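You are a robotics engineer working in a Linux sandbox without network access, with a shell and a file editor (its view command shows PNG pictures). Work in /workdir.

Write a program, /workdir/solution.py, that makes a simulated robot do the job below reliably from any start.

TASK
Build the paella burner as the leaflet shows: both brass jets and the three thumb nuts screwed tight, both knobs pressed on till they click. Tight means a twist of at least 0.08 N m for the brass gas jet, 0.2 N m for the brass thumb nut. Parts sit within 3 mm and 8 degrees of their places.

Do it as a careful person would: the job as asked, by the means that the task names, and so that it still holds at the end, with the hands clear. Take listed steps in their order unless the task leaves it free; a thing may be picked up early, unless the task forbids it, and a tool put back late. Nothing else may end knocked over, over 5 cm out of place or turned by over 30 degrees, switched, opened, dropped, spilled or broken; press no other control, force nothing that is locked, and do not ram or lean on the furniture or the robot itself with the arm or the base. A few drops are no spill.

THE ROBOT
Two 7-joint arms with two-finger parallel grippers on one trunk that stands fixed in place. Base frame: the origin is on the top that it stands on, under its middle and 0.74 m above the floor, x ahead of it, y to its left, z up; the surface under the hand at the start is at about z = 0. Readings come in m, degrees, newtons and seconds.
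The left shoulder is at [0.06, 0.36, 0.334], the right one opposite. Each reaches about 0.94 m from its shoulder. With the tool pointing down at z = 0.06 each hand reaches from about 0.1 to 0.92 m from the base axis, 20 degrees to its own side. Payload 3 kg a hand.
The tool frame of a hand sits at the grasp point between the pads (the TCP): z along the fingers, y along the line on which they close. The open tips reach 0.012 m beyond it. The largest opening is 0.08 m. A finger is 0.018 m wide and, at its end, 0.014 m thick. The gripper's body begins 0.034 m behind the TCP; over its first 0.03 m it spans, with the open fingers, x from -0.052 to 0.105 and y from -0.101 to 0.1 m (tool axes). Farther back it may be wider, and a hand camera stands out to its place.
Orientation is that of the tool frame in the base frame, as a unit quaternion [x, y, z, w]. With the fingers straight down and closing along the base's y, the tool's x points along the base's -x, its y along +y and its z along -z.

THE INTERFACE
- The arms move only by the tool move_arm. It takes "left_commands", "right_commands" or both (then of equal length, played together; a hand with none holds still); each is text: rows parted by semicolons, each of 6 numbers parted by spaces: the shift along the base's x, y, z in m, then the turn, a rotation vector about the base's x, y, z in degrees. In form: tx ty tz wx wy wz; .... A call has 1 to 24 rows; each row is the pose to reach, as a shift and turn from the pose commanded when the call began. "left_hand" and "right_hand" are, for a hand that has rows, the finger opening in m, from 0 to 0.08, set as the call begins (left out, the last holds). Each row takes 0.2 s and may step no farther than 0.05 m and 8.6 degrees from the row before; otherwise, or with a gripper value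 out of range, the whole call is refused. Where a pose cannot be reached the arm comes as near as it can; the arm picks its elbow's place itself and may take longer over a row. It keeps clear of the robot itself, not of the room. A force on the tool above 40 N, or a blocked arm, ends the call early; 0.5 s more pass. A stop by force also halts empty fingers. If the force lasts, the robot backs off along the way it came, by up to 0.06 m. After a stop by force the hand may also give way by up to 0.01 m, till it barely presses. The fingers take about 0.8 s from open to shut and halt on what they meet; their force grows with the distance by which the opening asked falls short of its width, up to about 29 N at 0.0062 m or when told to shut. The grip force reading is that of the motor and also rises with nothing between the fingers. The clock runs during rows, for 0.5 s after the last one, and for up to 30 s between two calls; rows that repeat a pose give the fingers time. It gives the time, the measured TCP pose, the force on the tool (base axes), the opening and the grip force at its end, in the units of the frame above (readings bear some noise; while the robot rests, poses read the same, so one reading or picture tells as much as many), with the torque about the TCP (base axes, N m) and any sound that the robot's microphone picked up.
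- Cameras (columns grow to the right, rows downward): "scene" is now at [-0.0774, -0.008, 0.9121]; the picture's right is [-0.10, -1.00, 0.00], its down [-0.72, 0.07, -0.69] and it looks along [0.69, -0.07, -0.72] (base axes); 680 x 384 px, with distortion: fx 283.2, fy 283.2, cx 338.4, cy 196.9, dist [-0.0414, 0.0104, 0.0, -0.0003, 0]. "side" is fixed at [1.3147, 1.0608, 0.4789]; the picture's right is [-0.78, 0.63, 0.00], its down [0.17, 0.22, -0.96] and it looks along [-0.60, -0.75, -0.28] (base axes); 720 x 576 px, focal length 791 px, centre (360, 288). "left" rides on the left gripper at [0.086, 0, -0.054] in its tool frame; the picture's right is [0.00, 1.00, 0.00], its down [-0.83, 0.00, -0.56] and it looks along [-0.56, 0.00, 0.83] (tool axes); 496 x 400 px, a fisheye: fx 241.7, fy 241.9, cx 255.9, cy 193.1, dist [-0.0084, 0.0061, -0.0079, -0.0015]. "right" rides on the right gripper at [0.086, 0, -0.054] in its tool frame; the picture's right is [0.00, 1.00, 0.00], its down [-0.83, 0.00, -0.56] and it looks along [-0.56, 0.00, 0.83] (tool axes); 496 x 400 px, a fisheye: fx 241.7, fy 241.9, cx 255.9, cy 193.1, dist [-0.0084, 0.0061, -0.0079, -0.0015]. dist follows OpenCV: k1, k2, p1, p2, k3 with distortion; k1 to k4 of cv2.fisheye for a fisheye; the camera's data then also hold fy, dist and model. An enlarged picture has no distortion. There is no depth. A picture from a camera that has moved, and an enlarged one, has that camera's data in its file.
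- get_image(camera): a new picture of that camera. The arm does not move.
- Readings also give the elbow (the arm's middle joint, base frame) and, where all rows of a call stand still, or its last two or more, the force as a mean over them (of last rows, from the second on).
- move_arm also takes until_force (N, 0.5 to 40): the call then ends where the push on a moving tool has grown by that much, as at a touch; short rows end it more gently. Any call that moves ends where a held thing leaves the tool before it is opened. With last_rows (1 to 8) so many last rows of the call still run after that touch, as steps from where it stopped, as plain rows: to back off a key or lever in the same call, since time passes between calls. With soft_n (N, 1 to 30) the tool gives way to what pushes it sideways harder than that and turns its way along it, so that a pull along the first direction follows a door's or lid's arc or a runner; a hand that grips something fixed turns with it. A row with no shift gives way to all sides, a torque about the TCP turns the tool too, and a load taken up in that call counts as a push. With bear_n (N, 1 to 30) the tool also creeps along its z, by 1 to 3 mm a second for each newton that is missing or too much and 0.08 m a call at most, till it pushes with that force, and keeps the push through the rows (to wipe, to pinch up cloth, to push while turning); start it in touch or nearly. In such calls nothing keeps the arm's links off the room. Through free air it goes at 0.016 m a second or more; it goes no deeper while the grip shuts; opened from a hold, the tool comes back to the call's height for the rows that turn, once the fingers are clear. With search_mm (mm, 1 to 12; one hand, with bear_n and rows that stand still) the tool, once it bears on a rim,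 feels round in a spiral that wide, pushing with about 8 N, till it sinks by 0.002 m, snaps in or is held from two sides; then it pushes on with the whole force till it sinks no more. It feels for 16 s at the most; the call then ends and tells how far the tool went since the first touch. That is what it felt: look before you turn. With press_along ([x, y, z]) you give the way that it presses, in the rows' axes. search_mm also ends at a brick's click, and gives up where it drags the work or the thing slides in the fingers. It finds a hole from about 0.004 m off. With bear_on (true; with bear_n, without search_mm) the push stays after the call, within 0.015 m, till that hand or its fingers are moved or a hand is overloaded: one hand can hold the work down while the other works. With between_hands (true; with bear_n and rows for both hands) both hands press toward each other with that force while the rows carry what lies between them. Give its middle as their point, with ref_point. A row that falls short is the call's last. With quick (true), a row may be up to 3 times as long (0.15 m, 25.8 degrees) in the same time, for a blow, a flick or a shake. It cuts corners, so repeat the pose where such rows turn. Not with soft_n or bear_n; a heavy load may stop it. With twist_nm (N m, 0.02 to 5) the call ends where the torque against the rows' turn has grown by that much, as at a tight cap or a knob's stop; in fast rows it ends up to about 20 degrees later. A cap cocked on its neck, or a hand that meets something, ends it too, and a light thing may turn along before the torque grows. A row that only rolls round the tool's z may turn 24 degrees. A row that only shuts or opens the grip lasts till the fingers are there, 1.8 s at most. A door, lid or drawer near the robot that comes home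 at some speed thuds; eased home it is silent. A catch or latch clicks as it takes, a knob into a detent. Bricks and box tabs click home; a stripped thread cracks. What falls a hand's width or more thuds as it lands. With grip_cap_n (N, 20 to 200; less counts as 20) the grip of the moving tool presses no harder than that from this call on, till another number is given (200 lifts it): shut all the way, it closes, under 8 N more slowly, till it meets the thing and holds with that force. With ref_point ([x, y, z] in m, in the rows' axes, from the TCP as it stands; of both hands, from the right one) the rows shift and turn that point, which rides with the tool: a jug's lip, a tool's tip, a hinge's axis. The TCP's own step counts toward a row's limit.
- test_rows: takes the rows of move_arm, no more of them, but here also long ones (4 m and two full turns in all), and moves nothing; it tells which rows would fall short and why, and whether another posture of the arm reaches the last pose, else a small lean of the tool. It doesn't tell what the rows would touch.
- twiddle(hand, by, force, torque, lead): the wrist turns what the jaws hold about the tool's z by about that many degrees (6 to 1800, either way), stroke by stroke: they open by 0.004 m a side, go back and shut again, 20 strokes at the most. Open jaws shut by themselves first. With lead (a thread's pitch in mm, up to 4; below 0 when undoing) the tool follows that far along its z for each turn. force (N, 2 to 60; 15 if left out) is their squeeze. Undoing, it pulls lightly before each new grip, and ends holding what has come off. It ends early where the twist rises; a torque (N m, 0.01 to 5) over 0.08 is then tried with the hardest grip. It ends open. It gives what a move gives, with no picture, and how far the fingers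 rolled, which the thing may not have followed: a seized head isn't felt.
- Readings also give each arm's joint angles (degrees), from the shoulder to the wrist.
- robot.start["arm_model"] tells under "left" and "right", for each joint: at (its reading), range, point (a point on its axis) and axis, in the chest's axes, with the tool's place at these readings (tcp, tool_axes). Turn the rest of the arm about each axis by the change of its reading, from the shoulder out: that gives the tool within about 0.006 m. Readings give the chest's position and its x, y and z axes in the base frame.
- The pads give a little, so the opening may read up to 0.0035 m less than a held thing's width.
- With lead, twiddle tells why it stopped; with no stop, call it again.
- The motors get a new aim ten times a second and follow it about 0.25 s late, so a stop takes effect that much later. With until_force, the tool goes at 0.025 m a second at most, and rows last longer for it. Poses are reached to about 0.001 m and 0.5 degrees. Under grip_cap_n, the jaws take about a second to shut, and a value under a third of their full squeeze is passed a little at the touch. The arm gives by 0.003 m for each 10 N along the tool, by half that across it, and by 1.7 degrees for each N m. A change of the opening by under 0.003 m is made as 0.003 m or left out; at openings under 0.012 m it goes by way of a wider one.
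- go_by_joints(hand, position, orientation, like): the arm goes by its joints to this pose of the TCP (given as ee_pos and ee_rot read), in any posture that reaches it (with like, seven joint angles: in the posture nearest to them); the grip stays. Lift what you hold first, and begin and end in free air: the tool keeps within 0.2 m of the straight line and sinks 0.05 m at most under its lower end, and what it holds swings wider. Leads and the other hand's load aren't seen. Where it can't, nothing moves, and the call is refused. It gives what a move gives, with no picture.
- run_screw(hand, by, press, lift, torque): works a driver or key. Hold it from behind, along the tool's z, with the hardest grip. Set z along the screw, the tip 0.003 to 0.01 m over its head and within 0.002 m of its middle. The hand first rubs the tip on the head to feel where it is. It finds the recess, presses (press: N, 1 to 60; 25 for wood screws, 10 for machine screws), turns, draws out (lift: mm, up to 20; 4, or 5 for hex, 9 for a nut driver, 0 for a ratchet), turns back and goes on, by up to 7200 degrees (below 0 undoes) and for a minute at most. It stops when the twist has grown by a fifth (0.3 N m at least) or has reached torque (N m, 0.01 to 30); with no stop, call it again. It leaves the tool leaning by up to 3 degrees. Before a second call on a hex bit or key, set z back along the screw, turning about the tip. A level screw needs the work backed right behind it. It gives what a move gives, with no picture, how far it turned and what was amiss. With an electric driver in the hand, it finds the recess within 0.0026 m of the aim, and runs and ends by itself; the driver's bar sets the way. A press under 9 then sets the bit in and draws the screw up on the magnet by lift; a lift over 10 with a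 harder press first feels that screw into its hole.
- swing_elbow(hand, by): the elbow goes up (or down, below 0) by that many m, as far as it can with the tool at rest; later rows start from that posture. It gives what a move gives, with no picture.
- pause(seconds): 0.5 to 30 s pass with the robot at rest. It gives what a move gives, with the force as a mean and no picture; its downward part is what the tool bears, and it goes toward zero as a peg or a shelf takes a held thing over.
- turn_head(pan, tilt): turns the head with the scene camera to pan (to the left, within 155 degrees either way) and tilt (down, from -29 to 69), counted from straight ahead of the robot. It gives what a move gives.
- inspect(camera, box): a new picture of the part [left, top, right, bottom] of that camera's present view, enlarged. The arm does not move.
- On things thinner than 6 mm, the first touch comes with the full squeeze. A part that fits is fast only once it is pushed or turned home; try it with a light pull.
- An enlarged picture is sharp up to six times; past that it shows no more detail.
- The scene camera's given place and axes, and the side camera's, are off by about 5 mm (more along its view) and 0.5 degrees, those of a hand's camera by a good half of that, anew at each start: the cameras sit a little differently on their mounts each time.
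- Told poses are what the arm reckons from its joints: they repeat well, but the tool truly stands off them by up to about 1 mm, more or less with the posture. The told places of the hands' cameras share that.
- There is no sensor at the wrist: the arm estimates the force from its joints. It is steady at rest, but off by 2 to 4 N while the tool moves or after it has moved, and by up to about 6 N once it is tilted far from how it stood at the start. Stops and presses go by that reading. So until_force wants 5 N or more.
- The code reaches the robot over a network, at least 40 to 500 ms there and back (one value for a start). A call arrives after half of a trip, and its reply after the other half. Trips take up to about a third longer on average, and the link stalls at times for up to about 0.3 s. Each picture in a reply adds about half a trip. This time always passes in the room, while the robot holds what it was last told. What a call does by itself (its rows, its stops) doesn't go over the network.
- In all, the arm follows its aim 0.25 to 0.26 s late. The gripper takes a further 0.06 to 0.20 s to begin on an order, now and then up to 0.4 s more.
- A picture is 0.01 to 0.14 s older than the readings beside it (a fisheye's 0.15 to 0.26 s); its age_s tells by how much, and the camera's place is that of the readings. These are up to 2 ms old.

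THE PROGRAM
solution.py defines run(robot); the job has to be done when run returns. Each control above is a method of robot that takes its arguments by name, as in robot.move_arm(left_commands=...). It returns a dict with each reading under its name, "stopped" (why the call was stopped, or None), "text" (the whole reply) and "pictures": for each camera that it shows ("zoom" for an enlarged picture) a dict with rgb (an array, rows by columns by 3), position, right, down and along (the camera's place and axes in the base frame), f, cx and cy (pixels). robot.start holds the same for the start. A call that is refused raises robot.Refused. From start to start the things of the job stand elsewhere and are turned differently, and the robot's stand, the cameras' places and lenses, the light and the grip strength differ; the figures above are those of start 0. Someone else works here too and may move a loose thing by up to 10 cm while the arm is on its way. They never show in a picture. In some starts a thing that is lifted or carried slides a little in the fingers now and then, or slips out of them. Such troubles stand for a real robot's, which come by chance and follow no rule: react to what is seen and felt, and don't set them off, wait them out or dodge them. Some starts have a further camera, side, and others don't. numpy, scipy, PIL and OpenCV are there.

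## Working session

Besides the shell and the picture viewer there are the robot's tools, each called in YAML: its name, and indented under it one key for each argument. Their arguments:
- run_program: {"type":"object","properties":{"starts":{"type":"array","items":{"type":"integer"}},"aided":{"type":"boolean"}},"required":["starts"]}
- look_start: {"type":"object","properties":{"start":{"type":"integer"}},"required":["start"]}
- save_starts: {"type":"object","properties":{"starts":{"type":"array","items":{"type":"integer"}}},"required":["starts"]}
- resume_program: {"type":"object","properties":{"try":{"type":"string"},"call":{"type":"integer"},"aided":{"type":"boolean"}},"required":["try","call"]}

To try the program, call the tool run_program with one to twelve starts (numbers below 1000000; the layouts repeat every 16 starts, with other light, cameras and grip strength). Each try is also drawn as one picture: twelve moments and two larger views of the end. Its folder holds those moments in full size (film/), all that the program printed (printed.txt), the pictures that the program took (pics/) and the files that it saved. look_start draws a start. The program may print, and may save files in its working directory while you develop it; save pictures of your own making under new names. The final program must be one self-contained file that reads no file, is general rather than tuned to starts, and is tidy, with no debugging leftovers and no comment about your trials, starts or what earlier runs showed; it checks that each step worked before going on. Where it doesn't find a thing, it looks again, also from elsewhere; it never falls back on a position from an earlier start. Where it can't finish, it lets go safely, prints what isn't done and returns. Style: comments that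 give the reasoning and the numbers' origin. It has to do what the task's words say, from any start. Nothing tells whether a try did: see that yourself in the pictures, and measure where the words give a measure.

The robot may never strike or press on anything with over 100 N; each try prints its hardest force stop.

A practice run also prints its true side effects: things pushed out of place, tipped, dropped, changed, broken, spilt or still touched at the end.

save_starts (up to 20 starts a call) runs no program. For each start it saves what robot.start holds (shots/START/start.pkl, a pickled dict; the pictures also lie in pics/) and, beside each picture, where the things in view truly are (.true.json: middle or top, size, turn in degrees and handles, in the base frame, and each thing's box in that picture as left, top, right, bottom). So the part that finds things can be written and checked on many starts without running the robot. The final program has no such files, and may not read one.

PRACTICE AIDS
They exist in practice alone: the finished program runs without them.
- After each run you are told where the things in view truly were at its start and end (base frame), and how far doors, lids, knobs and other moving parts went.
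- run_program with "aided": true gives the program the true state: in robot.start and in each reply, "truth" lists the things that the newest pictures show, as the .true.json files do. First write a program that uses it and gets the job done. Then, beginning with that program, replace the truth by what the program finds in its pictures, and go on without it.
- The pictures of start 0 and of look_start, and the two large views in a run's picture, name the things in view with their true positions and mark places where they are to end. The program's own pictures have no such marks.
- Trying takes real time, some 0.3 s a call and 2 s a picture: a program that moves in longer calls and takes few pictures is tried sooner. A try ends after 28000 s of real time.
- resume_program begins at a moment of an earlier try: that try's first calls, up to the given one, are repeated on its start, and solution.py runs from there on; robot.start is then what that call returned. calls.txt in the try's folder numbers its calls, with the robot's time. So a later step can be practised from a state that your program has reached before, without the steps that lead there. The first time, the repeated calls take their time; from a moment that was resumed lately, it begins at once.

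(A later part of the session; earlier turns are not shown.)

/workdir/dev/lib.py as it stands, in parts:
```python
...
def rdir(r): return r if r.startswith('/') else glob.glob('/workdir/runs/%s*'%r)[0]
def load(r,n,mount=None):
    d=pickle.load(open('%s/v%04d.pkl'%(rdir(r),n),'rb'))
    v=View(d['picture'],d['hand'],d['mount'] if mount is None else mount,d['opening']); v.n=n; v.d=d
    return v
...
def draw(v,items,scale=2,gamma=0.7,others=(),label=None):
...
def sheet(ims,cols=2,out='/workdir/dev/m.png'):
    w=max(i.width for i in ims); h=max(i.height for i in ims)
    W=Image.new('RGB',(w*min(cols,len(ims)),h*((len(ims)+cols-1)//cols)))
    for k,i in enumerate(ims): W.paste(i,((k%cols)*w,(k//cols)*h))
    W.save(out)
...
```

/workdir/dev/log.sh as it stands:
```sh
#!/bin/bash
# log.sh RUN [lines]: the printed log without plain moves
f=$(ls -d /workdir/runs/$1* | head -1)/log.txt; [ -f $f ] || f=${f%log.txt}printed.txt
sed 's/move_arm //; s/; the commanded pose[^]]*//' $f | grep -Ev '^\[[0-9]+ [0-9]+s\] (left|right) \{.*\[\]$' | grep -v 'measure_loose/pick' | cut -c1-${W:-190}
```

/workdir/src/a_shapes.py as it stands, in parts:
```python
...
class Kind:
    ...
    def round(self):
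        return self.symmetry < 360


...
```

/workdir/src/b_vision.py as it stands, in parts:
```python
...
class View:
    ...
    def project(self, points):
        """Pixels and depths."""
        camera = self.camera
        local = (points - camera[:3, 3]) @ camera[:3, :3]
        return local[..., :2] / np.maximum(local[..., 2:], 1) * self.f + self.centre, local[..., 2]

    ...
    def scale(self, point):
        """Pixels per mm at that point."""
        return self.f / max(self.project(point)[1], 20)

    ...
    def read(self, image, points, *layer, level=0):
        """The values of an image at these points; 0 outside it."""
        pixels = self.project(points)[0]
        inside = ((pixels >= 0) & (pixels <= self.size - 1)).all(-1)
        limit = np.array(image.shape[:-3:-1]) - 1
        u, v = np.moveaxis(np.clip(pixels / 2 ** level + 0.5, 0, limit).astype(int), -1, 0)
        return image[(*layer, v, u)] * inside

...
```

run_program:
  starts: [1,3,7,10,11,12,13,14]
  aided: true

```text
start 1: the program ran to its end; ended at 989 s after 457 calls; force stops 0; side effects: none; picture: runs/033_start1/film.png
truly, at the start (base frame, m): paella burner base middle [0.525, -0.075, 0.045], turned 90.0 degrees; air collar middle [0.657, -0.36, 0.022], turned 90.0 degrees; small burner ring middle [0.506, -0.386, 0.019], turned -30.0 degrees; air collar middle [0.657, -0.295, 0.022], turned 90.0 degrees; large burner ring middle [0.506, -0.384, 0.019], turned 30.0 degrees; iron pan rest middle [0.599, 0.178, 0.022], turned 90.0 degrees; wind guard middle [0.541, 0.199, 0.039], turned 90.0 degrees; iron pan rest middle [0.599, 0.3, 0.022], turned 90.0 degrees; wind guard middle [0.486, 0.199, 0.039], turned 90.0 degrees; iron pan rest middle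 [0.659, 0.178, 0.022], turned 90.0 degrees; wind guard middle [0.431, 0.199, 0.039], turned 90.0 degrees; brass gas jet middle [0.657, -0.475, 0.014], turned 90.0 degrees; red gas knob middle [0.659, 0.267, 0.015], turned 90.0 degrees; brass gas jet middle [0.657, -0.42, 0.014], turned 90.0 degrees; red gas knob middle [0.659, 0.329, 0.015], turned 90.0 degrees; brass thumb nut middle [0.545, 0.329, 0.012], turned 90.0 degrees
truly, at the end (base frame, m): paella burner base middle [0.525, -0.075, 0.045], turned 90.0 degrees; air collar middle [0.616, -0.293, 0.022], turned 96.0 degrees; small burner ring middle [0.506, -0.386, 0.019], turned -30.0 degrees; air collar middle [0.657, -0.295, 0.022], turned 90.0 degrees; large burner ring middle [0.528, -0.386, 0.019], turned -45.0 degrees; iron pan rest middle [0.599, 0.178, 0.022], turned 90.0 degrees; wind guard middle [0.541, 0.199, 0.039], turned 90.0 degrees; iron pan rest middle [0.599, 0.3, 0.022], turned 90.0 degrees; wind guard middle [0.486, 0.199, 0.039], turned 90.0 degrees; iron pan rest middle [0.659, 0.178, 0.022], turned 90.0 degrees; wind guard middle [0.431, 0.199, 0.039], turned 90.0 degrees; brass gas jet middle [0.635, -0.435, 0.011], turned 10.0 degrees; red gas knob middle [0.659, 0.267, 0.015], turned 90.0 degrees; brass gas jet middle [0.533, -0.095, 0.027], turned 30.0 degrees; red gas knob middle [0.659, 0.329, 0.015], turned 90.0 degrees; brass thumb nut middle [0.545, 0.329, 0.012], turned 90.0 degrees
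[32] ! sabotage jet drop
[295] Trying again: the right hand was stopped: stopped in row 4 (right hand): the held thing left the tool; the com
[387] Trying again: the right hand was stopped: stopped in row 4 (right hand): the held thing left the tool; the com
[409] Trying again: no hand can get a jet to its place.
[416] Trying again: no hand can get a jet to its place.
[424] Trying again: no hand can get a jet to its place.
[432] Trying again: no hand can get a jet to its place.
[440] Trying again: no hand can get a jet to its place.
[447] Trying again: no hand can get a jet to its place.
[455] Trying again: no hand can get a jet to its place.
[457] Not done: 1 x jet, 2 x air collar, 1 x small ring, 1 x large ring, 3 x pan rest, 3 x thumb nut, 3 x wind guard
[457] real time 1228 cpu 184 views 82 t 989

start 3: the program ran to its end; ended at 3191 s after 1057 calls; force stops 0; side effects: none; picture: runs/033_start3/film.png
truly, at the start (base frame, m): paella burner base middle [0.548, -0.074, 0.045], turned 90.0 degrees; air collar middle [0.657, -0.36, 0.022], turned 90.0 degrees; small burner ring middle [0.506, -0.386, 0.019], turned -30.0 degrees; air collar middle [0.657, -0.295, 0.022], turned 90.0 degrees; large burner ring middle [0.506, -0.384, 0.019], turned 30.0 degrees; iron pan rest middle [0.597, 0.176, 0.022], turned 90.0 degrees; wind guard middle [0.539, 0.197, 0.039], turned 90.0 degrees; iron pan rest middle [0.597, 0.298, 0.022], turned 90.0 degrees; wind guard middle [0.484, 0.197, 0.039], turned 90.0 degrees; iron pan rest middle [0.657, 0.176, 0.022], turned 90.0 degrees; wind guard middle [0.429, 0.197, 0.039], turned 90.0 degrees; brass gas jet middle [0.657, -0.475, 0.014], turned 90.0 degrees; red gas knob middle [0.657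, 0.265, 0.015], turned 90.0 degrees; brass gas jet middle [0.657, -0.42, 0.014], turned 90.0 degrees; red gas knob middle [0.657, 0.327, 0.015], turned 90.0 degrees; brass thumb nut middle [0.543, 0.327, 0.012], turned 90.0 degrees
truly, at the end (base frame, m): paella burner base middle [0.547, -0.074, 0.045], turned 90.0 degrees; air collar middle [0.555, -0.094, 0.028], turned -180.0 degrees; small burner ring middle [0.523, -0.075, 0.05], turned -30.0 degrees; air collar middle [0.596, -0.03, 0.028], turned 179.0 degrees; large burner ring middle [0.523, -0.072, 0.05], turned 30.0 degrees; iron pan rest middle [0.428, -0.075, 0.083], turned -180.0 degrees; wind guard middle [0.641, -0.074, 0.045], turned -90.0 degrees; iron pan rest middle [0.566, 0.007, 0.083], turned 60.0 degrees; wind guard middle [0.459, 0.031, 0.045], turned 30.0 degrees; iron pan rest middle [0.567, -0.154, 0.083], turned -60.0 degrees; wind guard middle [0.376, 0.2, 0.025], turned 91.0 degrees; brass gas jet middle [0.555, -0.094, 0.027], turned 78.0 degrees; red gas knob middle [0.657, 0.265, 0.015], turned 90.0 degrees; brass gas jet middle [0.596, -0.029, 0.027], turned -122.0 degrees; red gas knob middle [0.657, 0.327, 0.015], turned 90.0 degrees; brass thumb nut middle [0.581, 0.032, 0.085], turned 135.0 degrees
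[32] ! sabotage jet drop
[296] Trying again: the right hand was stopped: stopped in row 4 (right hand): the held thing left the tool; the com
[366] ! sabotage pan rest drop
[702] ! sabotage wind guard drop
[831] Trying again: the wind guard is not seen in the hand.
[840] Trying again: the wind guard is not seen in the hand.
[849] Trying again: the wind guard is not seen in the hand.
[961] Trying again: no wind guard was found.
[1009] Trying again: no wind guard was found.
[1056] Trying again: no wind guard was found.
[1057] Not done: 1 x wind guard, 2 x knob
[1057] real time 6080 cpu 2418 views 228 t 3191

start 7: the program ran to its end; ended at 2796 s after 1164 calls; force stops 0; side effects: none; picture: runs/033_start7/film.png
truly, at the start (base frame, m): paella burner base middle [0.518, 0.035, 0.045], turned 90.0 degrees; air collar middle [0.657, -0.26, 0.022], turned 90.0 degrees; small burner ring middle [0.506, -0.286, 0.019], turned -30.0 degrees; air collar middle [0.657, -0.195, 0.022], turned 90.0 degrees; large burner ring middle [0.506, -0.284, 0.019], turned 30.0 degrees; iron pan rest middle [0.601, 0.3, 0.022], turned 96.0 degrees; wind guard middle [0.541, 0.315, 0.039], turned 96.0 degrees; iron pan rest middle [0.589, 0.421, 0.022], turned 96.0 degrees; wind guard middle [0.486, 0.31, 0.039], turned 96.0 degrees; iron pan rest middle [0.66, 0.306, 0.022], turned 96.0 degrees; wind guard middle [0.431, 0.304, 0.039], turned 96.0 degrees; brass gas jet middle [0.657, -0.375, 0.014], turned 90.0 degrees; red gas knob middle [0.652, 0.394, 0.015], turned 96.0 degrees; brass gas jet middle [0.657, -0.32, 0.014], turned 90.0 degrees; red gas knob middle [0.646, 0.456, 0.015], turned 96.0 degrees; brass thumb nut middle [0.532, 0.445,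 0.012], turned 96.0 degrees
truly, at the end (base frame, m): paella burner base middle [0.518, 0.035, 0.045], turned 90.0 degrees; air collar middle [0.568, 0.079, 0.028], turned 180.0 degrees; small burner ring middle [0.494, 0.034, 0.05], turned -30.0 degrees; air collar middle [0.526, 0.015, 0.028], turned 90.0 degrees; large burner ring middle [0.494, 0.037, 0.05], turned 30.0 degrees; iron pan rest middle [0.398, 0.036, 0.083], turned 180.0 degrees; wind guard middle [0.612, 0.035, 0.045], turned -90.0 degrees; iron pan rest middle [0.538, 0.116, 0.083], turned 60.0 degrees; wind guard middle [0.431, 0.141, 0.045], turned 29.0 degrees; iron pan rest middle [0.537, -0.046, 0.083], turned -60.0 degrees; wind guard middle [0.429, -0.068, 0.045], turned 150.0 degrees; brass gas jet middle [0.567, 0.079, 0.027], turned -14.0 degrees; red gas knob middle [0.665, -0.001, 0.047], turned 66.0 degrees; brass gas jet middle [0.525, 0.015, 0.027], turned 40.0 degrees; red gas knob middle [0.665, 0.069, 0.047], turned 154.0 degrees; brass thumb nut middle [0.552, 0.141, 0.085], turned -96.0 degrees
[31] ! sabotage jet drop
[172] Trying again: the jet is no longer where it was seen.
[382] ! sabotage large ring drop
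[409] Trying again: the right hand was stopped: stopped in row 4 (right hand): the held thing left the tool; the com
[756] ! sabotage wind guard drop
[840] Trying again: the wind guard stopped -0.9 mm above its seat, 5.9 mm aside.
[852] Trying again: the wind guard stopped -0.4 mm above its seat, 4.2 mm aside.
[867] Trying again: the wind guard stopped -0.9 mm above its seat, 3.5 mm aside.
[956] Trying again: the wind guard stopped -0.9 mm above its seat, 4.5 mm aside.
[968] Trying again: the wind guard stopped -0.5 mm above its seat, 3.5 mm aside.
[983] Trying again: the wind guard stopped 8.1 mm above its seat, 0.6 mm aside.
[1073] ! sabotage knob drop
[1164] The burner is built.
[1164] real time 4602 cpu 1013 views 231 t 2796

start 10: the program ran to its end; ended at 1561 s after 879 calls; force stops 0; side effects: none; picture: runs/033_start10/film.png
truly, at the start (base frame, m): paella burner base middle [0.543, -0.078, 0.045], turned 89.0 degrees; air collar middle [0.657, -0.36, 0.022], turned 90.0 degrees; small burner ring middle [0.506, -0.386, 0.019], turned -30.0 degrees; air collar middle [0.657, -0.295, 0.022], turned 90.0 degrees; large burner ring middle [0.506, -0.383, 0.019], turned 30.0 degrees; iron pan rest middle [0.6, 0.182, 0.022], turned 92.0 degrees; wind guard middle [0.541, 0.201, 0.039], turned 92.0 degrees; iron pan rest middle [0.597, 0.304, 0.022], turned 92.0 degrees; wind guard middle [0.486, 0.2, 0.039], turned 92.0 degrees; iron pan rest middle [0.66, 0.183, 0.022], turned 92.0 degrees; wind guard middle [0.431, 0.198, 0.039], turned 92.0 degrees; brass gas jet middle [0.657, -0.475, 0.014], turned 90.0 degrees; red gas knob middle [0.657, 0.272, 0.015], turned 92.0 degrees; brass gas jet middle [0.657, -0.42, 0.014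], turned 90.0 degrees; red gas knob middle [0.656, 0.334, 0.015], turned 92.0 degrees; brass thumb nut middle [0.542, 0.331, 0.012], turned 92.0 degrees
truly, at the end (base frame, m): paella burner base middle [0.542, -0.078, 0.045], turned 89.0 degrees; air collar middle [0.593, -0.035, 0.028], turned 172.0 degrees; small burner ring middle [0.518, -0.079, 0.05], turned -31.0 degrees; air collar middle [0.55, -0.098, 0.028], turned 91.0 degrees; large burner ring middle [0.518, -0.075, 0.05], turned 29.0 degrees; iron pan rest middle [0.422, -0.076, 0.083], turned 179.0 degrees; wind guard middle [0.636, -0.079, 0.045], turned -91.0 degrees; iron pan rest middle [0.563, 0.002, 0.083], turned 59.0 degrees; wind guard middle [0.457, 0.029, 0.045], turned 29.0 degrees; iron pan rest middle [0.561, -0.159, 0.083], turned -61.0 degrees; wind guard middle [0.454, -0.181, 0.045], turned 149.0 degrees; brass gas jet middle [0.55, -0.098, 0.027], turned 80.0 degrees; red gas knob middle [0.69, -0.045, 0.047], turned 76.0 degrees; brass gas jet middle [0.592, -0.034, 0.027], turned -121.0 degrees; red gas knob middle [0.689, -0.115, 0.047], turned 41.0 degrees; brass thumb nut middle [0.575, -0.184, 0.085], turned 177.0 degrees
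[233] ! sabotage air collar drop
[422] ! sabotage thumb nut drop
[688] ! sabotage wind guard drop
[784] ! sabotage knob drop
[879] The burner is built.
[879] real time 2226 cpu 167 views 148 t 1561

start 11: the program ran to its end; ended at 3245 s after 1028 calls; force stops 0; side effects: none; picture: runs/033_start11/film.png
truly, at the start (base frame, m): paella burner base middle [0.525, -0.075, 0.045], turned 90.0 degrees; air collar middle [0.657, -0.36, 0.022], turned 90.0 degrees; small burner ring middle [0.506, -0.386, 0.019], turned -30.0 degrees; air collar middle [0.657, -0.295, 0.022], turned 90.0 degrees; large burner ring middle [0.506, -0.384, 0.019], turned 30.0 degrees; iron pan rest middle [0.58, 0.188, 0.022], turned 92.0 degrees; wind guard middle [0.521, 0.206, 0.039], turned 92.0 degrees; iron pan rest middle [0.575, 0.31, 0.022], turned 92.0 degrees; wind guard middle [0.466, 0.204, 0.039], turned 92.0 degrees; iron pan rest middle [0.64, 0.19, 0.022], turned 92.0 degrees; wind guard middle [0.411, 0.202, 0.039], turned 92.0 degrees; brass gas jet middle [0.657, -0.475, 0.014], turned 90.0 degrees; red gas knob middle [0.636, 0.279, 0.015], turned 92.0 degrees; brass gas jet middle [0.657, -0.42, 0.014], turned 90.0 degrees; red gas knob middle [0.633, 0.341, 0.015], turned 92.0 degrees; brass thumb nut middle [0.519, 0.337, 0.012], turned 92.0 degrees
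truly, at the end (base frame, m): paella burner base middle [0.525, -0.075, 0.045], turned 90.0 degrees; air collar middle [0.532, -0.095, 0.028], turned 180.0 degrees; small burner ring middle [0.501, -0.076, 0.05], turned -30.0 degrees; air collar middle [0.574, -0.031, 0.028], turned 175.0 degrees; large burner ring middle [0.501, -0.073, 0.05], turned 30.0 degrees; iron pan rest middle [0.405, -0.075, 0.083], turned 180.0 degrees; wind guard middle [0.498, 0.214, 0.019], turned 98.0 degrees; iron pan rest middle [0.544, 0.005, 0.083], turned 60.0 degrees; wind guard middle [0.42, 0.197, 0.024], turned 100.0 degrees; iron pan rest middle [0.544, -0.155, 0.083], turned -60.0 degrees; wind guard middle [0.367, 0.198, 0.029], turned 91.0 degrees; brass gas jet middle [0.532, -0.095, 0.027], turned 86.0 degrees; red gas knob middle [0.636, 0.279, 0.015], turned 92.0 degrees; brass gas jet middle [0.574, -0.031, 0.027], turned -125.0 degrees; red gas knob middle [0.633, 0.341, 0.015], turned 92.0 degrees; brass thumb nut middle [0.559, 0.031, 0.085], turned 127.0 degrees
[33] ! sabotage jet drop
[417] ! sabotage thumb nut drop
[667] ! sabotage wind guard drop
[709] Trying again: no hand can get a wind guard to its place.
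[748] Trying again: no hand can get a wind guard to its place.
[785] Trying again: no hand can get a wind guard to its place.
[822] Trying again: no hand can get a wind guard to its place.
[860] Trying again: no hand can get a wind guard to its place.
[900] Trying again: no hand can get a wind guard to its place.
[941] Trying again: no hand can get a wind guard to its place.
[984] Trying again: no hand can get a wind guard to its place.
[1026] Trying again: no hand can get a wind guard to its place.
[1028] Not done: 3 x wind guard, 2 x knob
[1028] real time 5404 cpu 1668 views 235 t 3245

start 12: the program ran to its end; ended at 1507 s after 882 calls; force stops 0; side effects: none; picture: runs/033_start12/film.png
truly, at the start (base frame, m): paella burner base middle [0.534, -0.129, 0.045], turned 91.0 degrees; air collar middle [0.657, -0.41, 0.022], turned 90.0 degrees; small burner ring middle [0.506, -0.436, 0.019], turned -30.0 degrees; air collar middle [0.657, -0.345, 0.022], turned 90.0 degrees; large burner ring middle [0.506, -0.433, 0.019], turned 30.0 degrees; iron pan rest middle [0.6, 0.143, 0.022], turned 92.0 degrees; wind guard middle [0.541, 0.162, 0.039], turned 92.0 degrees; iron pan rest middle [0.595, 0.265, 0.022], turned 92.0 degrees; wind guard middle [0.486, 0.16, 0.039], turned 92.0 degrees; iron pan rest middle [0.66, 0.146, 0.022], turned 92.0 degrees; wind guard middle [0.431, 0.157, 0.039], turned 92.0 degrees; brass gas jet middle [0.657, -0.525, 0.014], turned 90.0 degrees; red gas knob middle [0.656, 0.235, 0.015], turned 92.0 degrees; brass gas jet middle [0.657, -0.47, 0.014], turned 90.0 degrees; red gas knob middle [0.654, 0.297, 0.015], turned 92.0 degrees; brass thumb nut middle [0.54, 0.292, 0.012], turned 92.0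 degrees
truly, at the end (base frame, m): paella burner base middle [0.534, -0.13, 0.045], turned 91.0 degrees; air collar middle [0.582, -0.085, 0.028], turned -179.0 degrees; small burner ring middle [0.509, -0.131, 0.05], turned -29.0 degrees; air collar middle [0.542, -0.15, 0.028], turned 90.0 degrees; large burner ring middle [0.509, -0.128, 0.05], turned 30.0 degrees; iron pan rest middle [0.414, -0.131, 0.083], turned -179.0 degrees; wind guard middle [0.628, -0.129, 0.045], turned -89.0 degrees; iron pan rest middle [0.553, -0.049, 0.083], turned 61.0 degrees; wind guard middle [0.447, -0.235, 0.045], turned 150.0 degrees; iron pan rest middle [0.554, -0.21, 0.083], turned -59.0 degrees; wind guard middle [0.445, -0.026, 0.045], turned 31.0 degrees; brass gas jet middle [0.542, -0.15, 0.027], turned 90.0 degrees; red gas knob middle [0.68, -0.093, 0.047], turned 83.0 degrees; brass gas jet middle [0.582, -0.085, 0.027], turned -120.0 degrees; red gas knob middle [0.681, -0.163, 0.047], turned -2.0 degrees; brass thumb nut middle [0.567, -0.024, 0.085], turned 123.0 degrees
[241] ! sabotage air collar drop
[321] ! sabotage large ring drop
[443] ! sabotage thumb nut drop
[760] ! sabotage knob drop
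[815] Trying again: the left hand was stopped: stopped in row 9 (left hand): the force on the tool changed by as muc
[829] Trying again: the left hand was stopped: stopped in row 9 (left hand): the force on the tool changed by as muc
[882] The burner is built.
[882] real time 2205 cpu 122 views 151 t 1507

start 13: the program ran to its end; ended at 3037 s after 1022 calls; force stops 0; side effects: none; picture: runs/033_start13/film.png
truly, at the start (base frame, m): paella burner base middle [0.521, 0.024, 0.045], turned 88.0 degrees; air collar middle [0.657, -0.26, 0.022], turned 90.0 degrees; small burner ring middle [0.506, -0.286, 0.019], turned -30.0 degrees; air collar middle [0.657, -0.195, 0.022], turned 90.0 degrees; large burner ring middle [0.506, -0.284, 0.019], turned 30.0 degrees; iron pan rest middle [0.597, 0.276, 0.022], turned 90.0 degrees; wind guard middle [0.539, 0.297, 0.039], turned 90.0 degrees; iron pan rest middle [0.597, 0.398, 0.022], turned 90.0 degrees; wind guard middle [0.484, 0.297, 0.039], turned 90.0 degrees; iron pan rest middle [0.657, 0.276, 0.022], turned 90.0 degrees; wind guard middle [0.429, 0.297, 0.039], turned 90.0 degrees; brass gas jet middle [0.657, -0.375, 0.014], turned 90.0 degrees; red gas knob middle [0.657, 0.365, 0.015], turned 90.0 degrees; brass gas jet middle [0.657, -0.32, 0.014], turned 90.0 degrees; red gas knob middle [0.657, 0.427, 0.015], turned 90.0 degrees; brass thumb nut middle [0.543, 0.427, 0.012], turned 90.0 degrees
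truly, at the end (base frame, m): paella burner base middle [0.521, 0.024, 0.045], turned 88.0 degrees; air collar middle [0.571, 0.067, 0.028], turned 180.0 degrees; small burner ring middle [0.496, 0.023, 0.05], turned -32.0 degrees; air collar middle [0.528, 0.004, 0.028], turned 102.0 degrees; large burner ring middle [0.496, 0.027, 0.05], turned 28.0 degrees; iron pan rest middle [0.401, 0.027, 0.083], turned 179.0 degrees; wind guard middle [0.436, 0.131, 0.045], turned 29.0 degrees; iron pan rest middle [0.542, 0.104, 0.083], turned 58.0 degrees; wind guard middle [0.615, 0.022, 0.045], turned -91.0 degrees; iron pan rest middle [0.538, -0.057, 0.083], turned -61.0 degrees; wind guard middle [0.377, 0.296, 0.025], turned 94.0 degrees; brass gas jet middle [0.528, 0.004, 0.027], turned 84.0 degrees; red gas knob middle [0.657, 0.365, 0.015], turned 90.0 degrees; brass gas jet middle [0.571, 0.066, 0.027], turned 160.0 degrees; red gas knob middle [0.657, 0.427, 0.015], turned 90.0 degrees; brass thumb nut middle [0.558, 0.128, 0.085], turned -87.0 degrees
[32] ! sabotage jet drop
[256] ! sabotage air collar drop
[360] ! sabotage pan rest drop
[698] ! sabotage wind guard drop
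[786] Trying again: the wind guard stopped -0.2 mm above its seat, 3.3 mm aside.
[801] Trying again: the wind guard stopped -0.8 mm above its seat, 3.4 mm aside.
[813] Trying again: the wind guard stopped -0.4 mm above its seat, 4.6 mm aside.
[928] Trying again: no wind guard was found.
[975] Trying again: no wind guard was found.
[1021] Trying again: no wind guard was found.
[1022] Not done: 1 x wind guard, 2 x knob
[1022] real time 5871 cpu 2104 views 216 t 3037

start 14: the program ran to its end; ended at 2006 s after 838 calls; force stops 0; side effects: none; picture: runs/033_start14/film.png
truly, at the start (base frame, m): paella burner base middle [0.529, -0.077, 0.045], turned 92.0 degrees; air collar middle [0.657, -0.36, 0.022], turned 90.0 degrees; small burner ring middle [0.506, -0.386, 0.019], turned -30.0 degrees; air collar middle [0.657, -0.295, 0.022], turned 90.0 degrees; large burner ring middle [0.506, -0.384, 0.019], turned 30.0 degrees; iron pan rest middle [0.581, 0.197, 0.022], turned 93.0 degrees; wind guard middle [0.522, 0.215, 0.039], turned 93.0 degrees; iron pan rest middle [0.574, 0.319, 0.022], turned 93.0 degrees; wind guard middle [0.467, 0.212, 0.039], turned 93.0 degrees; iron pan rest middle [0.641, 0.2, 0.022], turned 93.0 degrees; wind guard middle [0.412, 0.208, 0.039], turned 93.0 degrees; brass gas jet middle [0.657, -0.475, 0.014], turned 90.0 degrees; red gas knob middle [0.636, 0.289, 0.015], turned 93.0 degrees; brass gas jet middle [0.657, -0.42, 0.014], turned 90.0 degrees; red gas knob middle [0.633, 0.351, 0.015], turned 93.0 degrees; brass thumb nut middle [0.519, 0.345, 0.012], turned 93.0 degrees
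truly, at the end (base frame, m): paella burner base middle [0.529, -0.077, 0.045], turned 92.0 degrees; air collar middle [0.657, -0.36, 0.022], turned 90.0 degrees; small burner ring middle [0.506, -0.386, 0.019], turned -30.0 degrees; air collar middle [0.657, -0.295, 0.022], turned 90.0 degrees; large burner ring middle [0.507, -0.382, 0.019], turned 47.0 degrees; iron pan rest middle [0.581, 0.197, 0.022], turned 93.0 degrees; wind guard middle [0.522, 0.215, 0.039], turned 93.0 degrees; iron pan rest middle [0.574, 0.319, 0.022], turned 93.0 degrees; wind guard middle [0.467, 0.212, 0.039], turned 93.0 degrees; iron pan rest middle [0.641, 0.2, 0.022], turned 93.0 degrees; wind guard middle [0.412, 0.208, 0.039], turned 93.0 degrees; brass gas jet middle [0.655, -0.437, 0.011], turned 176.0 degrees; red gas knob middle [0.636, 0.289, 0.015], turned 93.0 degrees; brass gas jet middle [0.657, -0.419, 0.014], turned 90.0 degrees; red gas knob middle [0.633, 0.351, 0.015], turned 93.0 degrees; brass thumb nut middle [0.519, 0.345, 0.012], turned 93.0 degrees
[33] ! sabotage jet drop
[779] Trying again: the right hand was stopped: stopped in row 1 (right hand): the held thing left the tool; the com
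[787] Trying again: no hand can get a jet to its place.
[794] Trying again: no hand can get a jet to its place.
[800] Trying again: no hand can get a jet to its place.
[806] Trying again: no hand can get a jet to its place.
[812] Trying again: no hand can get a jet to its place.
[820] Trying again: no hand can get a jet to its place.
[828] Trying again: no hand can get a jet to its place.
[836] Trying again: no hand can get a jet to its place.
[838] Not done: 2 x jet, 2 x air collar, 1 x small ring, 1 x large ring, 3 x pan rest, 3 x thumb nut, 3 x wind guard
[838] real time 2483 cpu 528 views 143 t 2006
```

```bash
cd /workdir; for s in 1 14; do echo == $s; W=190 dev/log.sh 033_start$s/ 2>/dev/null | head -1 >/dev/null; grep -E 'detect jet|\] pick |Trying|dropped' runs/033_start$s/log.txt | sed 's/lean ([^)]*)//2' | cut -c1-170 | head -24; done; ls runs/033_start3/v*.pkl | tail -48 | sed 's/.*v0*//; s/.pkl//' | tr '\n' ' '
```

```text
== 1
[16 32s]   detect jet [16] 0s ['(656.81 -476.09 4.27) yaw -0.56 lean (0.00 -0.00) q 0.93', '(657.81 -421.21 3.78) yaw -0.56  q 0.89']
[32 85s] pick jet right seat 0 merit 6.6  (656.81 -476.09 20.27) yaw -10.56 lean (0.00 -0.00) -> (532.40 -94.44 33.00) yaw -20.22 
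[44 124s] dropped jet (654.40 -484.40 129.50) yaw -10.74 lean (10.17 8.85)
[49 134s]   detect jet [46, 49] 4s ['(633.71 -425.76 10.23) yaw 100.26 lean (88.65 16.06) q 0.77 FALLEN']
[51 142s] pick jet right seat 0 merit 6.6  (657.81 -420.42 19.76) yaw 39.44 lean (0.01 -0.02) -> (532.40 -94.44 33.00) yaw -20.22 
[169 316s] pick large ring right seat None merit 6.3  (580.45 -341.94 30.59) yaw -60.56 lean (0.14 -0.16) -> (567.77 -323.95 30.50) yaw -45.56 
[184 351s] pick large ring right seat None merit 6.7  (568.34 -323.62 30.49) yaw -45.49 lean (0.18 -0.15) -> (567.77 -323.95 30.50) yaw -45.56 
[197 380s] pick large ring right seat None merit 6.6  (568.11 -323.86 30.65) yaw -45.55 lean (0.14 -0.17) -> (567.77 -323.95 30.50) yaw -45.56 
[210 408s] pick large ring right seat None merit 6.7  (568.91 -323.95 30.56) yaw -45.62 lean (0.15 -0.16) -> (567.77 -323.95 30.50) yaw -45.56 
[223 437s] pick large ring right seat None merit 6.6  (567.50 -323.61 30.56) yaw -45.61 lean (0.16 -0.17) -> (567.77 -323.95 30.50) yaw -45.56 
[236 467s] pick large ring right seat None merit 6.6  (568.39 -323.78 30.58) yaw -45.62 lean (0.14 -0.19) -> (567.77 -323.95 30.50) yaw -45.56 
[249 496s] pick large ring right seat None merit 6.5  (568.41 -324.10 30.75) yaw -45.67 lean (0.15 -0.18) -> (567.77 -323.95 30.50) yaw -45.56 
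[262 525s] pick large ring right seat None merit 6.6  (568.07 -323.52 30.47) yaw -45.77 lean (0.15 -0.15) -> (567.77 -323.95 30.50) yaw -45.56 
[275 554s] pick large ring right seat None merit 6.5  (568.11 -323.86 30.47) yaw -45.33 lean (0.15 -0.17) -> (567.77 -323.95 30.50) yaw -45.56 
[288 583s] pick large ring right seat None merit 6.6  (568.41 -324.34 30.63) yaw -45.51 lean (0.16 -0.18) -> (567.77 -323.95 30.50) yaw -45.56 
Trying again: the right hand was stopped: stopped in row 4 (right hand): the held thing left the tool; the commanded pose is now the measured one.
[311 639s] pick large ring right seat None merit 2.2  (568.75 -324.24 30.56) yaw 135.57 lean (0.13 -0.18) -> (586.59 -444.08 30.50) yaw 44.44 
[327 679s] pick large ring right seat None merit 2.7  (587.68 -444.39 30.13) yaw 44.14 lean (0.15 -0.21) -> (586.59 -444.08 30.50) yaw 44.44 
[340 708s] pick large ring right seat None merit 3.0  (587.26 -444.66 30.45) yaw 44.69 lean (0.15 -0.20) -> (586.59 -444.08 30.50) yaw 44.44 
[353 738s] pick large ring right seat None merit 2.9  (586.68 -444.83 30.34) yaw 44.24 lean (0.15 -0.20) -> (586.59 -444.08 30.50) yaw 44.44 
[366 767s] pick large ring right seat None merit 2.8  (587.29 -444.38 30.35) yaw 44.37 lean (0.16 -0.22) -> (586.59 -444.08 30.50) yaw 44.44 
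[379 796s] pick large ring right seat None merit 2.9  (587.16 -444.23 30.29) yaw 44.43 lean (0.14 -0.19) -> (586.59 -444.08 30.50) yaw 44.44 
Trying again: the right hand was stopped: stopped in row 4 (right hand): the held thing left the tool; the commanded pose is now the measured one.
[397 841s] pick air collar right seat None merit 8.7  (658.54 -359.98 35.92) yaw 29.44 lean (-0.01 0.10) -> (617.11 -293.43 38.00) yaw 29.42 
== 14
[17 31s]   detect jet [17] 0s ['(657.63 -419.82 3.54) yaw 2.16 lean (-0.01 -0.01) q 0.86', '(656.93 -474.63 4.27) yaw 2.16  q 0.83']
[33 84s] pick jet right seat 0 merit 8.4  (656.92 -474.63 20.27) yaw -7.84 lean (0.00 -0.01) -> (537.34 -96.77 33.00) yaw -17.93 
[45 122s] dropped jet (655.10 -471.30 129.70) yaw -12.77 lean (13.80 -10.11)
[51 132s]   detect jet [48, 51] 4s ['(656.11 -427.04 10.89) yaw 84.01 lean (89.20 -9.31) q 0.83 FALLEN']
[53 142s] pick large ring right seat None merit 6.3  (579.10 -340.49 30.42) yaw -59.92 lean (0.02 -0.09) -> (564.19 -319.77 30.50) yaw -42.93 
[68 180s] pick large ring right seat None merit 6.7  (564.45 -319.89 30.55) yaw -43.06 lean (0.02 -0.12) -> (564.19 -319.77 30.50) yaw -42.93 
[81 212s] pick large ring right seat None merit 6.6  (564.49 -319.75 30.58) yaw -43.08 lean (0.03 -0.12) -> (564.19 -319.77 30.50) yaw -42.93 
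[94 243s] pick large ring right seat None merit 6.6  (563.74 -319.90 30.48) yaw -43.19 lean (0.02 -0.09) -> (564.19 -319.77 30.50) yaw -42.93 
[107 275s] pick large ring right seat None merit 6.7  (565.04 -319.41 30.47) yaw -43.14 lean (0.02 -0.10) -> (564.19 -319.77 30.50) yaw -42.93 
[120 306s] pick large ring right seat None merit 6.7  (564.85 -319.63 30.43) yaw -43.13 lean (0.03 -0.10) -> (564.19 -319.77 30.50) yaw -42.93 
[133 336s] pick large ring right seat None merit 6.6  (564.65 -319.88 30.54) yaw -43.17 lean (0.00 -0.10) -> (564.19 -319.77 30.50) yaw -42.93 
[147 369s] pick large ring right seat None merit 6.5  (564.33 -319.81 30.69) yaw -42.95 lean (0.00 -0.10) -> (564.19 -319.77 30.50) yaw -42.93 
[161 402s] pick large ring right seat None merit 6.4  (564.24 -319.48 30.76) yaw -43.02 lean (0.02 -0.13) -> (564.19 -319.77 30.50) yaw -42.93 
[175 435s] pick large ring right seat None merit 6.6  (564.81 -319.32 30.53) yaw -43.04 lean (0.02 -0.11) -> (564.19 -319.77 30.50) yaw -42.93 
[189 468s] pick large ring right seat None merit 6.5  (564.20 -319.72 30.57) yaw -43.09 lean (0.02 -0.09) -> (564.19 -319.77 30.50) yaw -42.93 
[203 500s] pick large ring right seat None merit 6.4  (564.98 -320.09 30.75) yaw -42.62 lean (0.02 -0.12) -> (564.19 -319.77 30.50) yaw -42.93 
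[217 533s] pick large ring right seat None merit 6.6  (564.22 -319.08 30.58) yaw -43.31 lean (0.00 -0.13) -> (564.19 -319.77 30.50) yaw -42.93 
[231 566s] pick large ring right seat None merit 6.5  (564.24 -318.93 30.66) yaw -42.81 lean (0.05 -0.12) -> (564.19 -319.77 30.50) yaw -42.93 
[245 598s] pick large ring right seat None merit 6.3  (565.11 -319.57 30.85) yaw -42.90 lean (0.03 -0.12) -> (564.19 -319.77 30.50) yaw -42.93 
[259 631s] pick large ring right seat None merit 6.5  (564.53 -320.26 30.67) yaw -42.75 lean (0.04 -0.10) -> (564.19 -319.77 30.50) yaw -42.93 
[273 663s] pick large ring right seat None merit 6.5  (564.16 -320.00 30.60) yaw -43.23 lean (0.01 -0.10) -> (564.19 -319.77 30.50) yaw -42.93 
[287 695s] pick large ring right seat None merit 6.5  (564.81 -320.07 30.65) yaw -42.82 lean (0.02 -0.11) -> (564.19 -319.77 30.50) yaw -42.93 
[301 728s] pick large ring right seat None merit 6.5  (565.01 -319.95 30.63) yaw -42.96 lean (0.03 -0.13) -> (564.19 -319.77 30.50) yaw -42.93 
[315 760s] pick large ring right seat None merit 6.5  (564.56 -319.70 30.65) yaw -42.97 lean (-0.00 -0.10) -> (564.19 -319.77 30.50) yaw -42.93 
950 952 955 957 959 961 964 966 968 970 973 975 977 979 982 985 987 989 991 994 996 998 1000 1003 1005 1007 1009 1012 1014 1016 1018 1021 1023 1025 1027 1029 1032 1034 1036 1038 1041 1043 1045 1047 1050 1052 1054 1056 
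```

```bash
cd /workdir; for s in 3 13 11; do echo == $s; awk '/sabotage wind guard/{f=1} f' runs/033_start$s/log.txt | grep -E 'detect wind.*q |\] pick |Trying|dropped|picked|measure_held|meeting' | sed 's/ q \[.*//; s/stopped in row.*//' | cut -c1-250 | head -$([ $s = 11 ] && echo 6 || echo 26); done
```

```text
== 3
[702 1243s] pick wind guard left seat 0 merit 8.0  (524.99 208.13 67.60) yaw 84.53 lean (-0.03 0.04) -> (654.78 -86.69 73.82) yaw -95.07 lean (-0.01 0.08)
[710 1256s] picked w 3.1 (-11.71 -0.41 -63.64) yaw 94.98 lean (0.09 0.15)
[713 1260s] dropped wind guard (525.50 207.10 149.60) yaw 77.34 lean (-0.84 13.00)
[719 1273s]   detect wind guard [717, 719] 48s ['(511.04 195.11 5.88) yaw 167.80 lean (-13.88 -80.49) q 0.85 FALLEN']
[757 1479s] pick wind guard left seat None merit 6.6 onward (489.59 255.62 30.49) yaw -98.63 lean (-16.10 10.75) -> (489.59 255.62 30.49) yaw -98.63 lean (-16.10 10.75)
[764 1524s] picked w 69.8 (47.45 35.09 -36.13) yaw -109.80 lean (90.19 -0.06)
[769 1535s]   fit#1724 (10 of 20) measure_held wind guard [769] (50.14 34.92 -36.71) yaw -104.46 lean (89.90 -0.19) q 0.69
[771 1537s]   fit#1734 (0 of 20) measure_held wind guard [769, 771] (49.89 34.96 -36.67) yaw -104.69 lean (89.88 -0.40) q 0.7
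[771 1537s] meeting [[-11.9, 4.6, 32.7, 125.7, 57.3, 48.3, -4.0], [4.6, 5.5, 27.8, 128.9, 64.7, 39.1, -18.4]]
[782 1558s]   fit#1754 (0 of 1) measure_held wind guard [781, 782] (-0.78 -1.01 -64.82) yaw -91.02 lean (-0.52 0.46) q 0.83
[814 1730s]   detect wind guard [812, 814] 48s ['(465.32 196.93 5.56) yaw 172.55 lean (-13.71 -79.44) q 0.86 FALLEN']
[818 1767s] pick wind guard left seat None merit 6.8 onward (424.52 147.07 31.14) yaw -101.33 lean (19.00 5.83) -> (424.52 147.07 31.14) yaw -101.33 lean (19.00 5.83)
[825 1812s] picked w 69.4 (-48.34 34.85 -35.80) yaw -69.87 lean (90.09 0.39)
[831 1823s]   fit#2671 (15 of 20) measure_held wind guard [831] (-53.97 35.91 -35.47) yaw -82.07 lean (90.72 -0.84) q 0.33
Trying again: the wind guard is not seen in the hand.
[840 1844s]   fit#2692 (15 of 20) measure_held wind guard [840] (-53.99 35.83 -35.94) yaw -81.70 lean (90.77 -0.61) q 0.33
Trying again: the wind guard is not seen in the hand.
[849 1864s]   fit#2705 (7 of 20) measure_held wind guard [849] (-51.91 35.85 -39.96) yaw -77.18 lean (90.78 -0.64) q 0.36
Trying again: the wind guard is not seen in the hand.
[866 1909s] pick wind guard left seat None merit 3.8 onward (492.57 284.81 17.97) yaw 90.94 lean (-11.10 0.10) -> (492.57 284.81 17.97) yaw 90.94 lean (-11.10 0.10)
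[873 1954s] picked w 69.8 (-54.91 35.28 -23.36) yaw -84.33 lean (90.14 -0.37)
[878 1966s]   fit#2889 (0 of 1) measure_held wind guard [878] (-54.96 35.16 -23.95) yaw -84.66 lean (89.57 -0.70) q 0.93
[880 1968s]   fit#2890 (0 of 1) measure_held wind guard [878, 880] (-55.04 34.95 -23.96) yaw -84.57 lean (89.56 -0.57) q 0.93
[880 1968s] meeting [[-13.1, -21.5, 39.5, 146.5, 74.3, 54.9, -15.9], [2.4, 5.4, 30.2, 129.1, 64.3, 38.5, -18.2]]
[895 2000s] pick wind guard right seat 1 merit 8.7  (545.67 -372.24 67.72) yaw -43.61 lean (-0.09 -0.06) -> (451.92 43.11 74.00) yaw 30.34 lean (0.00 0.00)
[902 2016s] picked w 3.7 (-0.20 0.28 -64.71) yaw 90.19 lean (0.25 0.17)
== 13
[698 1252s] pick wind guard left seat 0 merit 8.4  (525.17 297.20 67.95) yaw 90.07 lean (-0.02 0.01) -> (628.74 21.79 73.78) yaw -91.33 lean (0.07 0.09)
[705 1266s] picked w 3.4 (0.10 -0.17 -63.91) yaw 90.00 lean (-0.16 -0.21)
[709 1272s] dropped wind guard (521.20 294.90 130.00) yaw 98.81 lean (-5.09 -11.06)
[714 1284s]   detect wind guard [712, 714] 51s ['(556.54 279.49 5.67) yaw -174.73 lean (16.19 -88.94) q 0.87 FALLEN', '(474.74 299.40 5.76) yaw 173.49 lean (-10.18 -82.50) q 0.74 FALLEN']
[754 1504s] pick wind guard right seat None merit 5.9 onward (435.52 247.14 27.93) yaw 81.70 lean (20.15 4.30) -> (435.52 247.14 27.93) yaw 81.70 lean (20.15 4.30)
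[762 1554s] picked w 69.1 (46.58 -35.01 -36.54) yaw 110.26 lean (-90.02 -0.01)
[768 1567s]   fit#1560 (19 of 20) measure_held wind guard [768] (52.13 -34.55 -38.73) yaw 99.88 lean (-89.13 0.15) q 0.67
[770 1569s]   fit#1561 (0 of 20) measure_held wind guard [768, 770] (51.80 -34.50 -38.63) yaw 100.01 lean (-89.13 0.17) q 0.67
[770 1569s] meeting [[29.1, 4.8, 2.8, 128.8, 67.1, 40.4, -19.6], [-1.4, 4.8, 22.1, 124.8, 56.4, 48.8, -7.9]]
[780 1591s]   fit#1581 (0 of 1) measure_held wind guard [779, 780] (-0.44 0.56 -64.29) yaw 92.19 lean (0.37 0.11) q 0.87
[783 1593s]   fit#1583 (0 of 1) measure_held wind guard [782, 783] (-0.36 0.57 -64.46) yaw 92.34 lean (0.40 -0.01) q 0.87
Trying again: the wind guard stopped -0.2 mm above its seat, 3.3 mm aside.
[795 1628s]   fit#1586 (0 of 1) measure_held wind guard [794, 795] (-4.93 0.24 -64.54) yaw 92.17 lean (0.10 4.15) q 0.84
[798 1631s]   fit#1588 (0 of 1) measure_held wind guard [797, 798] (-5.31 0.24 -64.54) yaw 92.08 lean (0.13 4.34) q 0.86
Trying again: the wind guard stopped -0.8 mm above its seat, 3.4 mm aside.
[810 1663s]   fit#1591 (0 of 1) measure_held wind guard [809, 810] (-4.12 0.30 -64.38) yaw 92.09 lean (0.18 3.31) q 0.84
Trying again: the wind guard stopped -0.4 mm above its seat, 4.6 mm aside.
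[826 1710s] pick wind guard right seat 0 merit 8.1  (527.85 -228.13 68.21) yaw -178.16 lean (-0.00 -0.01) -> (628.52 21.73 74.00) yaw 88.64 lean (0.00 0.00)
[833 1730s] picked w 3.4 (0.24 0.22 -64.16) yaw -90.03 lean (0.20 0.11)
[838 1739s]   fit#1620 (0 of 1) measure_held wind guard [837, 838] (0.04 -0.26 -65.68) yaw -89.71 lean (0.02 0.41) q 0.93
[850 1762s] pick wind guard left seat None merit 6.6 onward (514.47 327.17 26.03) yaw -80.30 lean (-16.48 -5.47) -> (514.47 327.17 26.03) yaw -80.30 lean (-16.48 -5.47)
[857 1807s] picked w 69.8 (47.84 34.90 -35.74) yaw -110.06 lean (90.05 -0.25)
[862 1818s]   fit#1796 (0 of 1) measure_held wind guard [862] (48.07 34.62 -35.94) yaw -110.28 lean (89.89 -0.59) q 0.88
[864 1820s]   fit#1797 (0 of 1) measure_held wind guard [862, 864] (48.17 34.67 -35.85) yaw -110.19 lean (89.96 -0.44) q 0.87
[864 1820s] meeting [[13.9, 3.7, 6.5, 125.8, 59.7, 49.8, 0.2], [0.7, 5.6, 31.8, 129.0, 64.1, 38.5, -18.0]]
[875 1845s]   fit#1798 (0 of 1) measure_held wind guard [874, 875] (0.14 -0.86 -64.03) yaw -89.76 lean (-0.60 0.23) q 0.93
== 11
[667 1349s] pick wind guard left seat 0 merit 8.0  (507.37 217.62 67.47) yaw 87.26 lean (-0.00 0.02) -> (632.19 -87.20 74.03) yaw -95.06 lean (0.03 -0.00)
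[675 1366s] picked w 3.0 (-11.31 -0.68 -64.25) yaw 95.06 lean (-0.14 -0.00)
[678 1371s] dropped wind guard (502.60 209.00 151.20) yaw 89.84 lean (12.11 6.56)
[684 1385s]   detect wind guard [682, 684] 51s ['(532.47 220.32 6.01) yaw -177.60 lean (12.08 -89.66) q 0.88 FALLEN', '(452.10 203.37 5.78) yaw -171.87 lean (14.22 -80.65) q 0.84 FALLEN']
Trying again: no hand can get a wind guard to its place.
[715 1534s]   detect wind guard [713, 715] 49s ['(532.32 220.14 5.62) yaw -177.42 lean (11.98 -89.59) q 0.82 FALLEN', '(452.01 203.16 5.75) yaw -171.72 lean (14.22 -80.76) q 0.82 FALLEN']
```

```bash
cd /workdir; cat > dev/near.py <<'E'
# near.py RUN x y first last [n]: the overhead views between these calls whose aim is nearest to (x, y)
exec(open('/workdir/dev/lib.py').read())
ims=[]
for spec in sys.argv[1:]:
    r,x,y,a,b,n=spec.split(','); L=[]
    for f in sorted(glob.glob(rdir(r+'/')+'v*.pkl')):
        k=int(f[-8:-4])
        if int(a)<=k<=int(b):
            d=pickle.load(open(f,'rb')); L.append((round(norm(d['point'][:2]-(float(x),float(y)))),k))
    for _,k in sorted(L)[:int(n)]:
        v=load(r+'/',k); c=v.project(np.array((float(x),float(y),20)))[0]; h=110*v.scale(np.array((float(x),float(y),20)))
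        im=draw(v,[],1,label=' ').crop((int(c[0]-h),int(c[1]-h),int(c[0]+h),int(c[1]+h))).resize((480,480),Image.BICUBIC); ImageDraw.Draw(im).text((3,3),'%s v%d'%(r,k),fill=(255,255,0)); ims.append(im)
sheet(ims,3)
E
python3 dev/near.py 033_start3,400,200,705,760,2 033_start13,400,296,700,760,2 033_start11,440,200,670,709,2
```

```text
Traceback (most recent call last):
  File "/workdir/dev/near.py", line 13, in <module>
    sheet(ims,3)
    ~~~~~^^^^^^^
  File "<string>", line 29, in sheet
ValueError: max() iterable argument is empty
```

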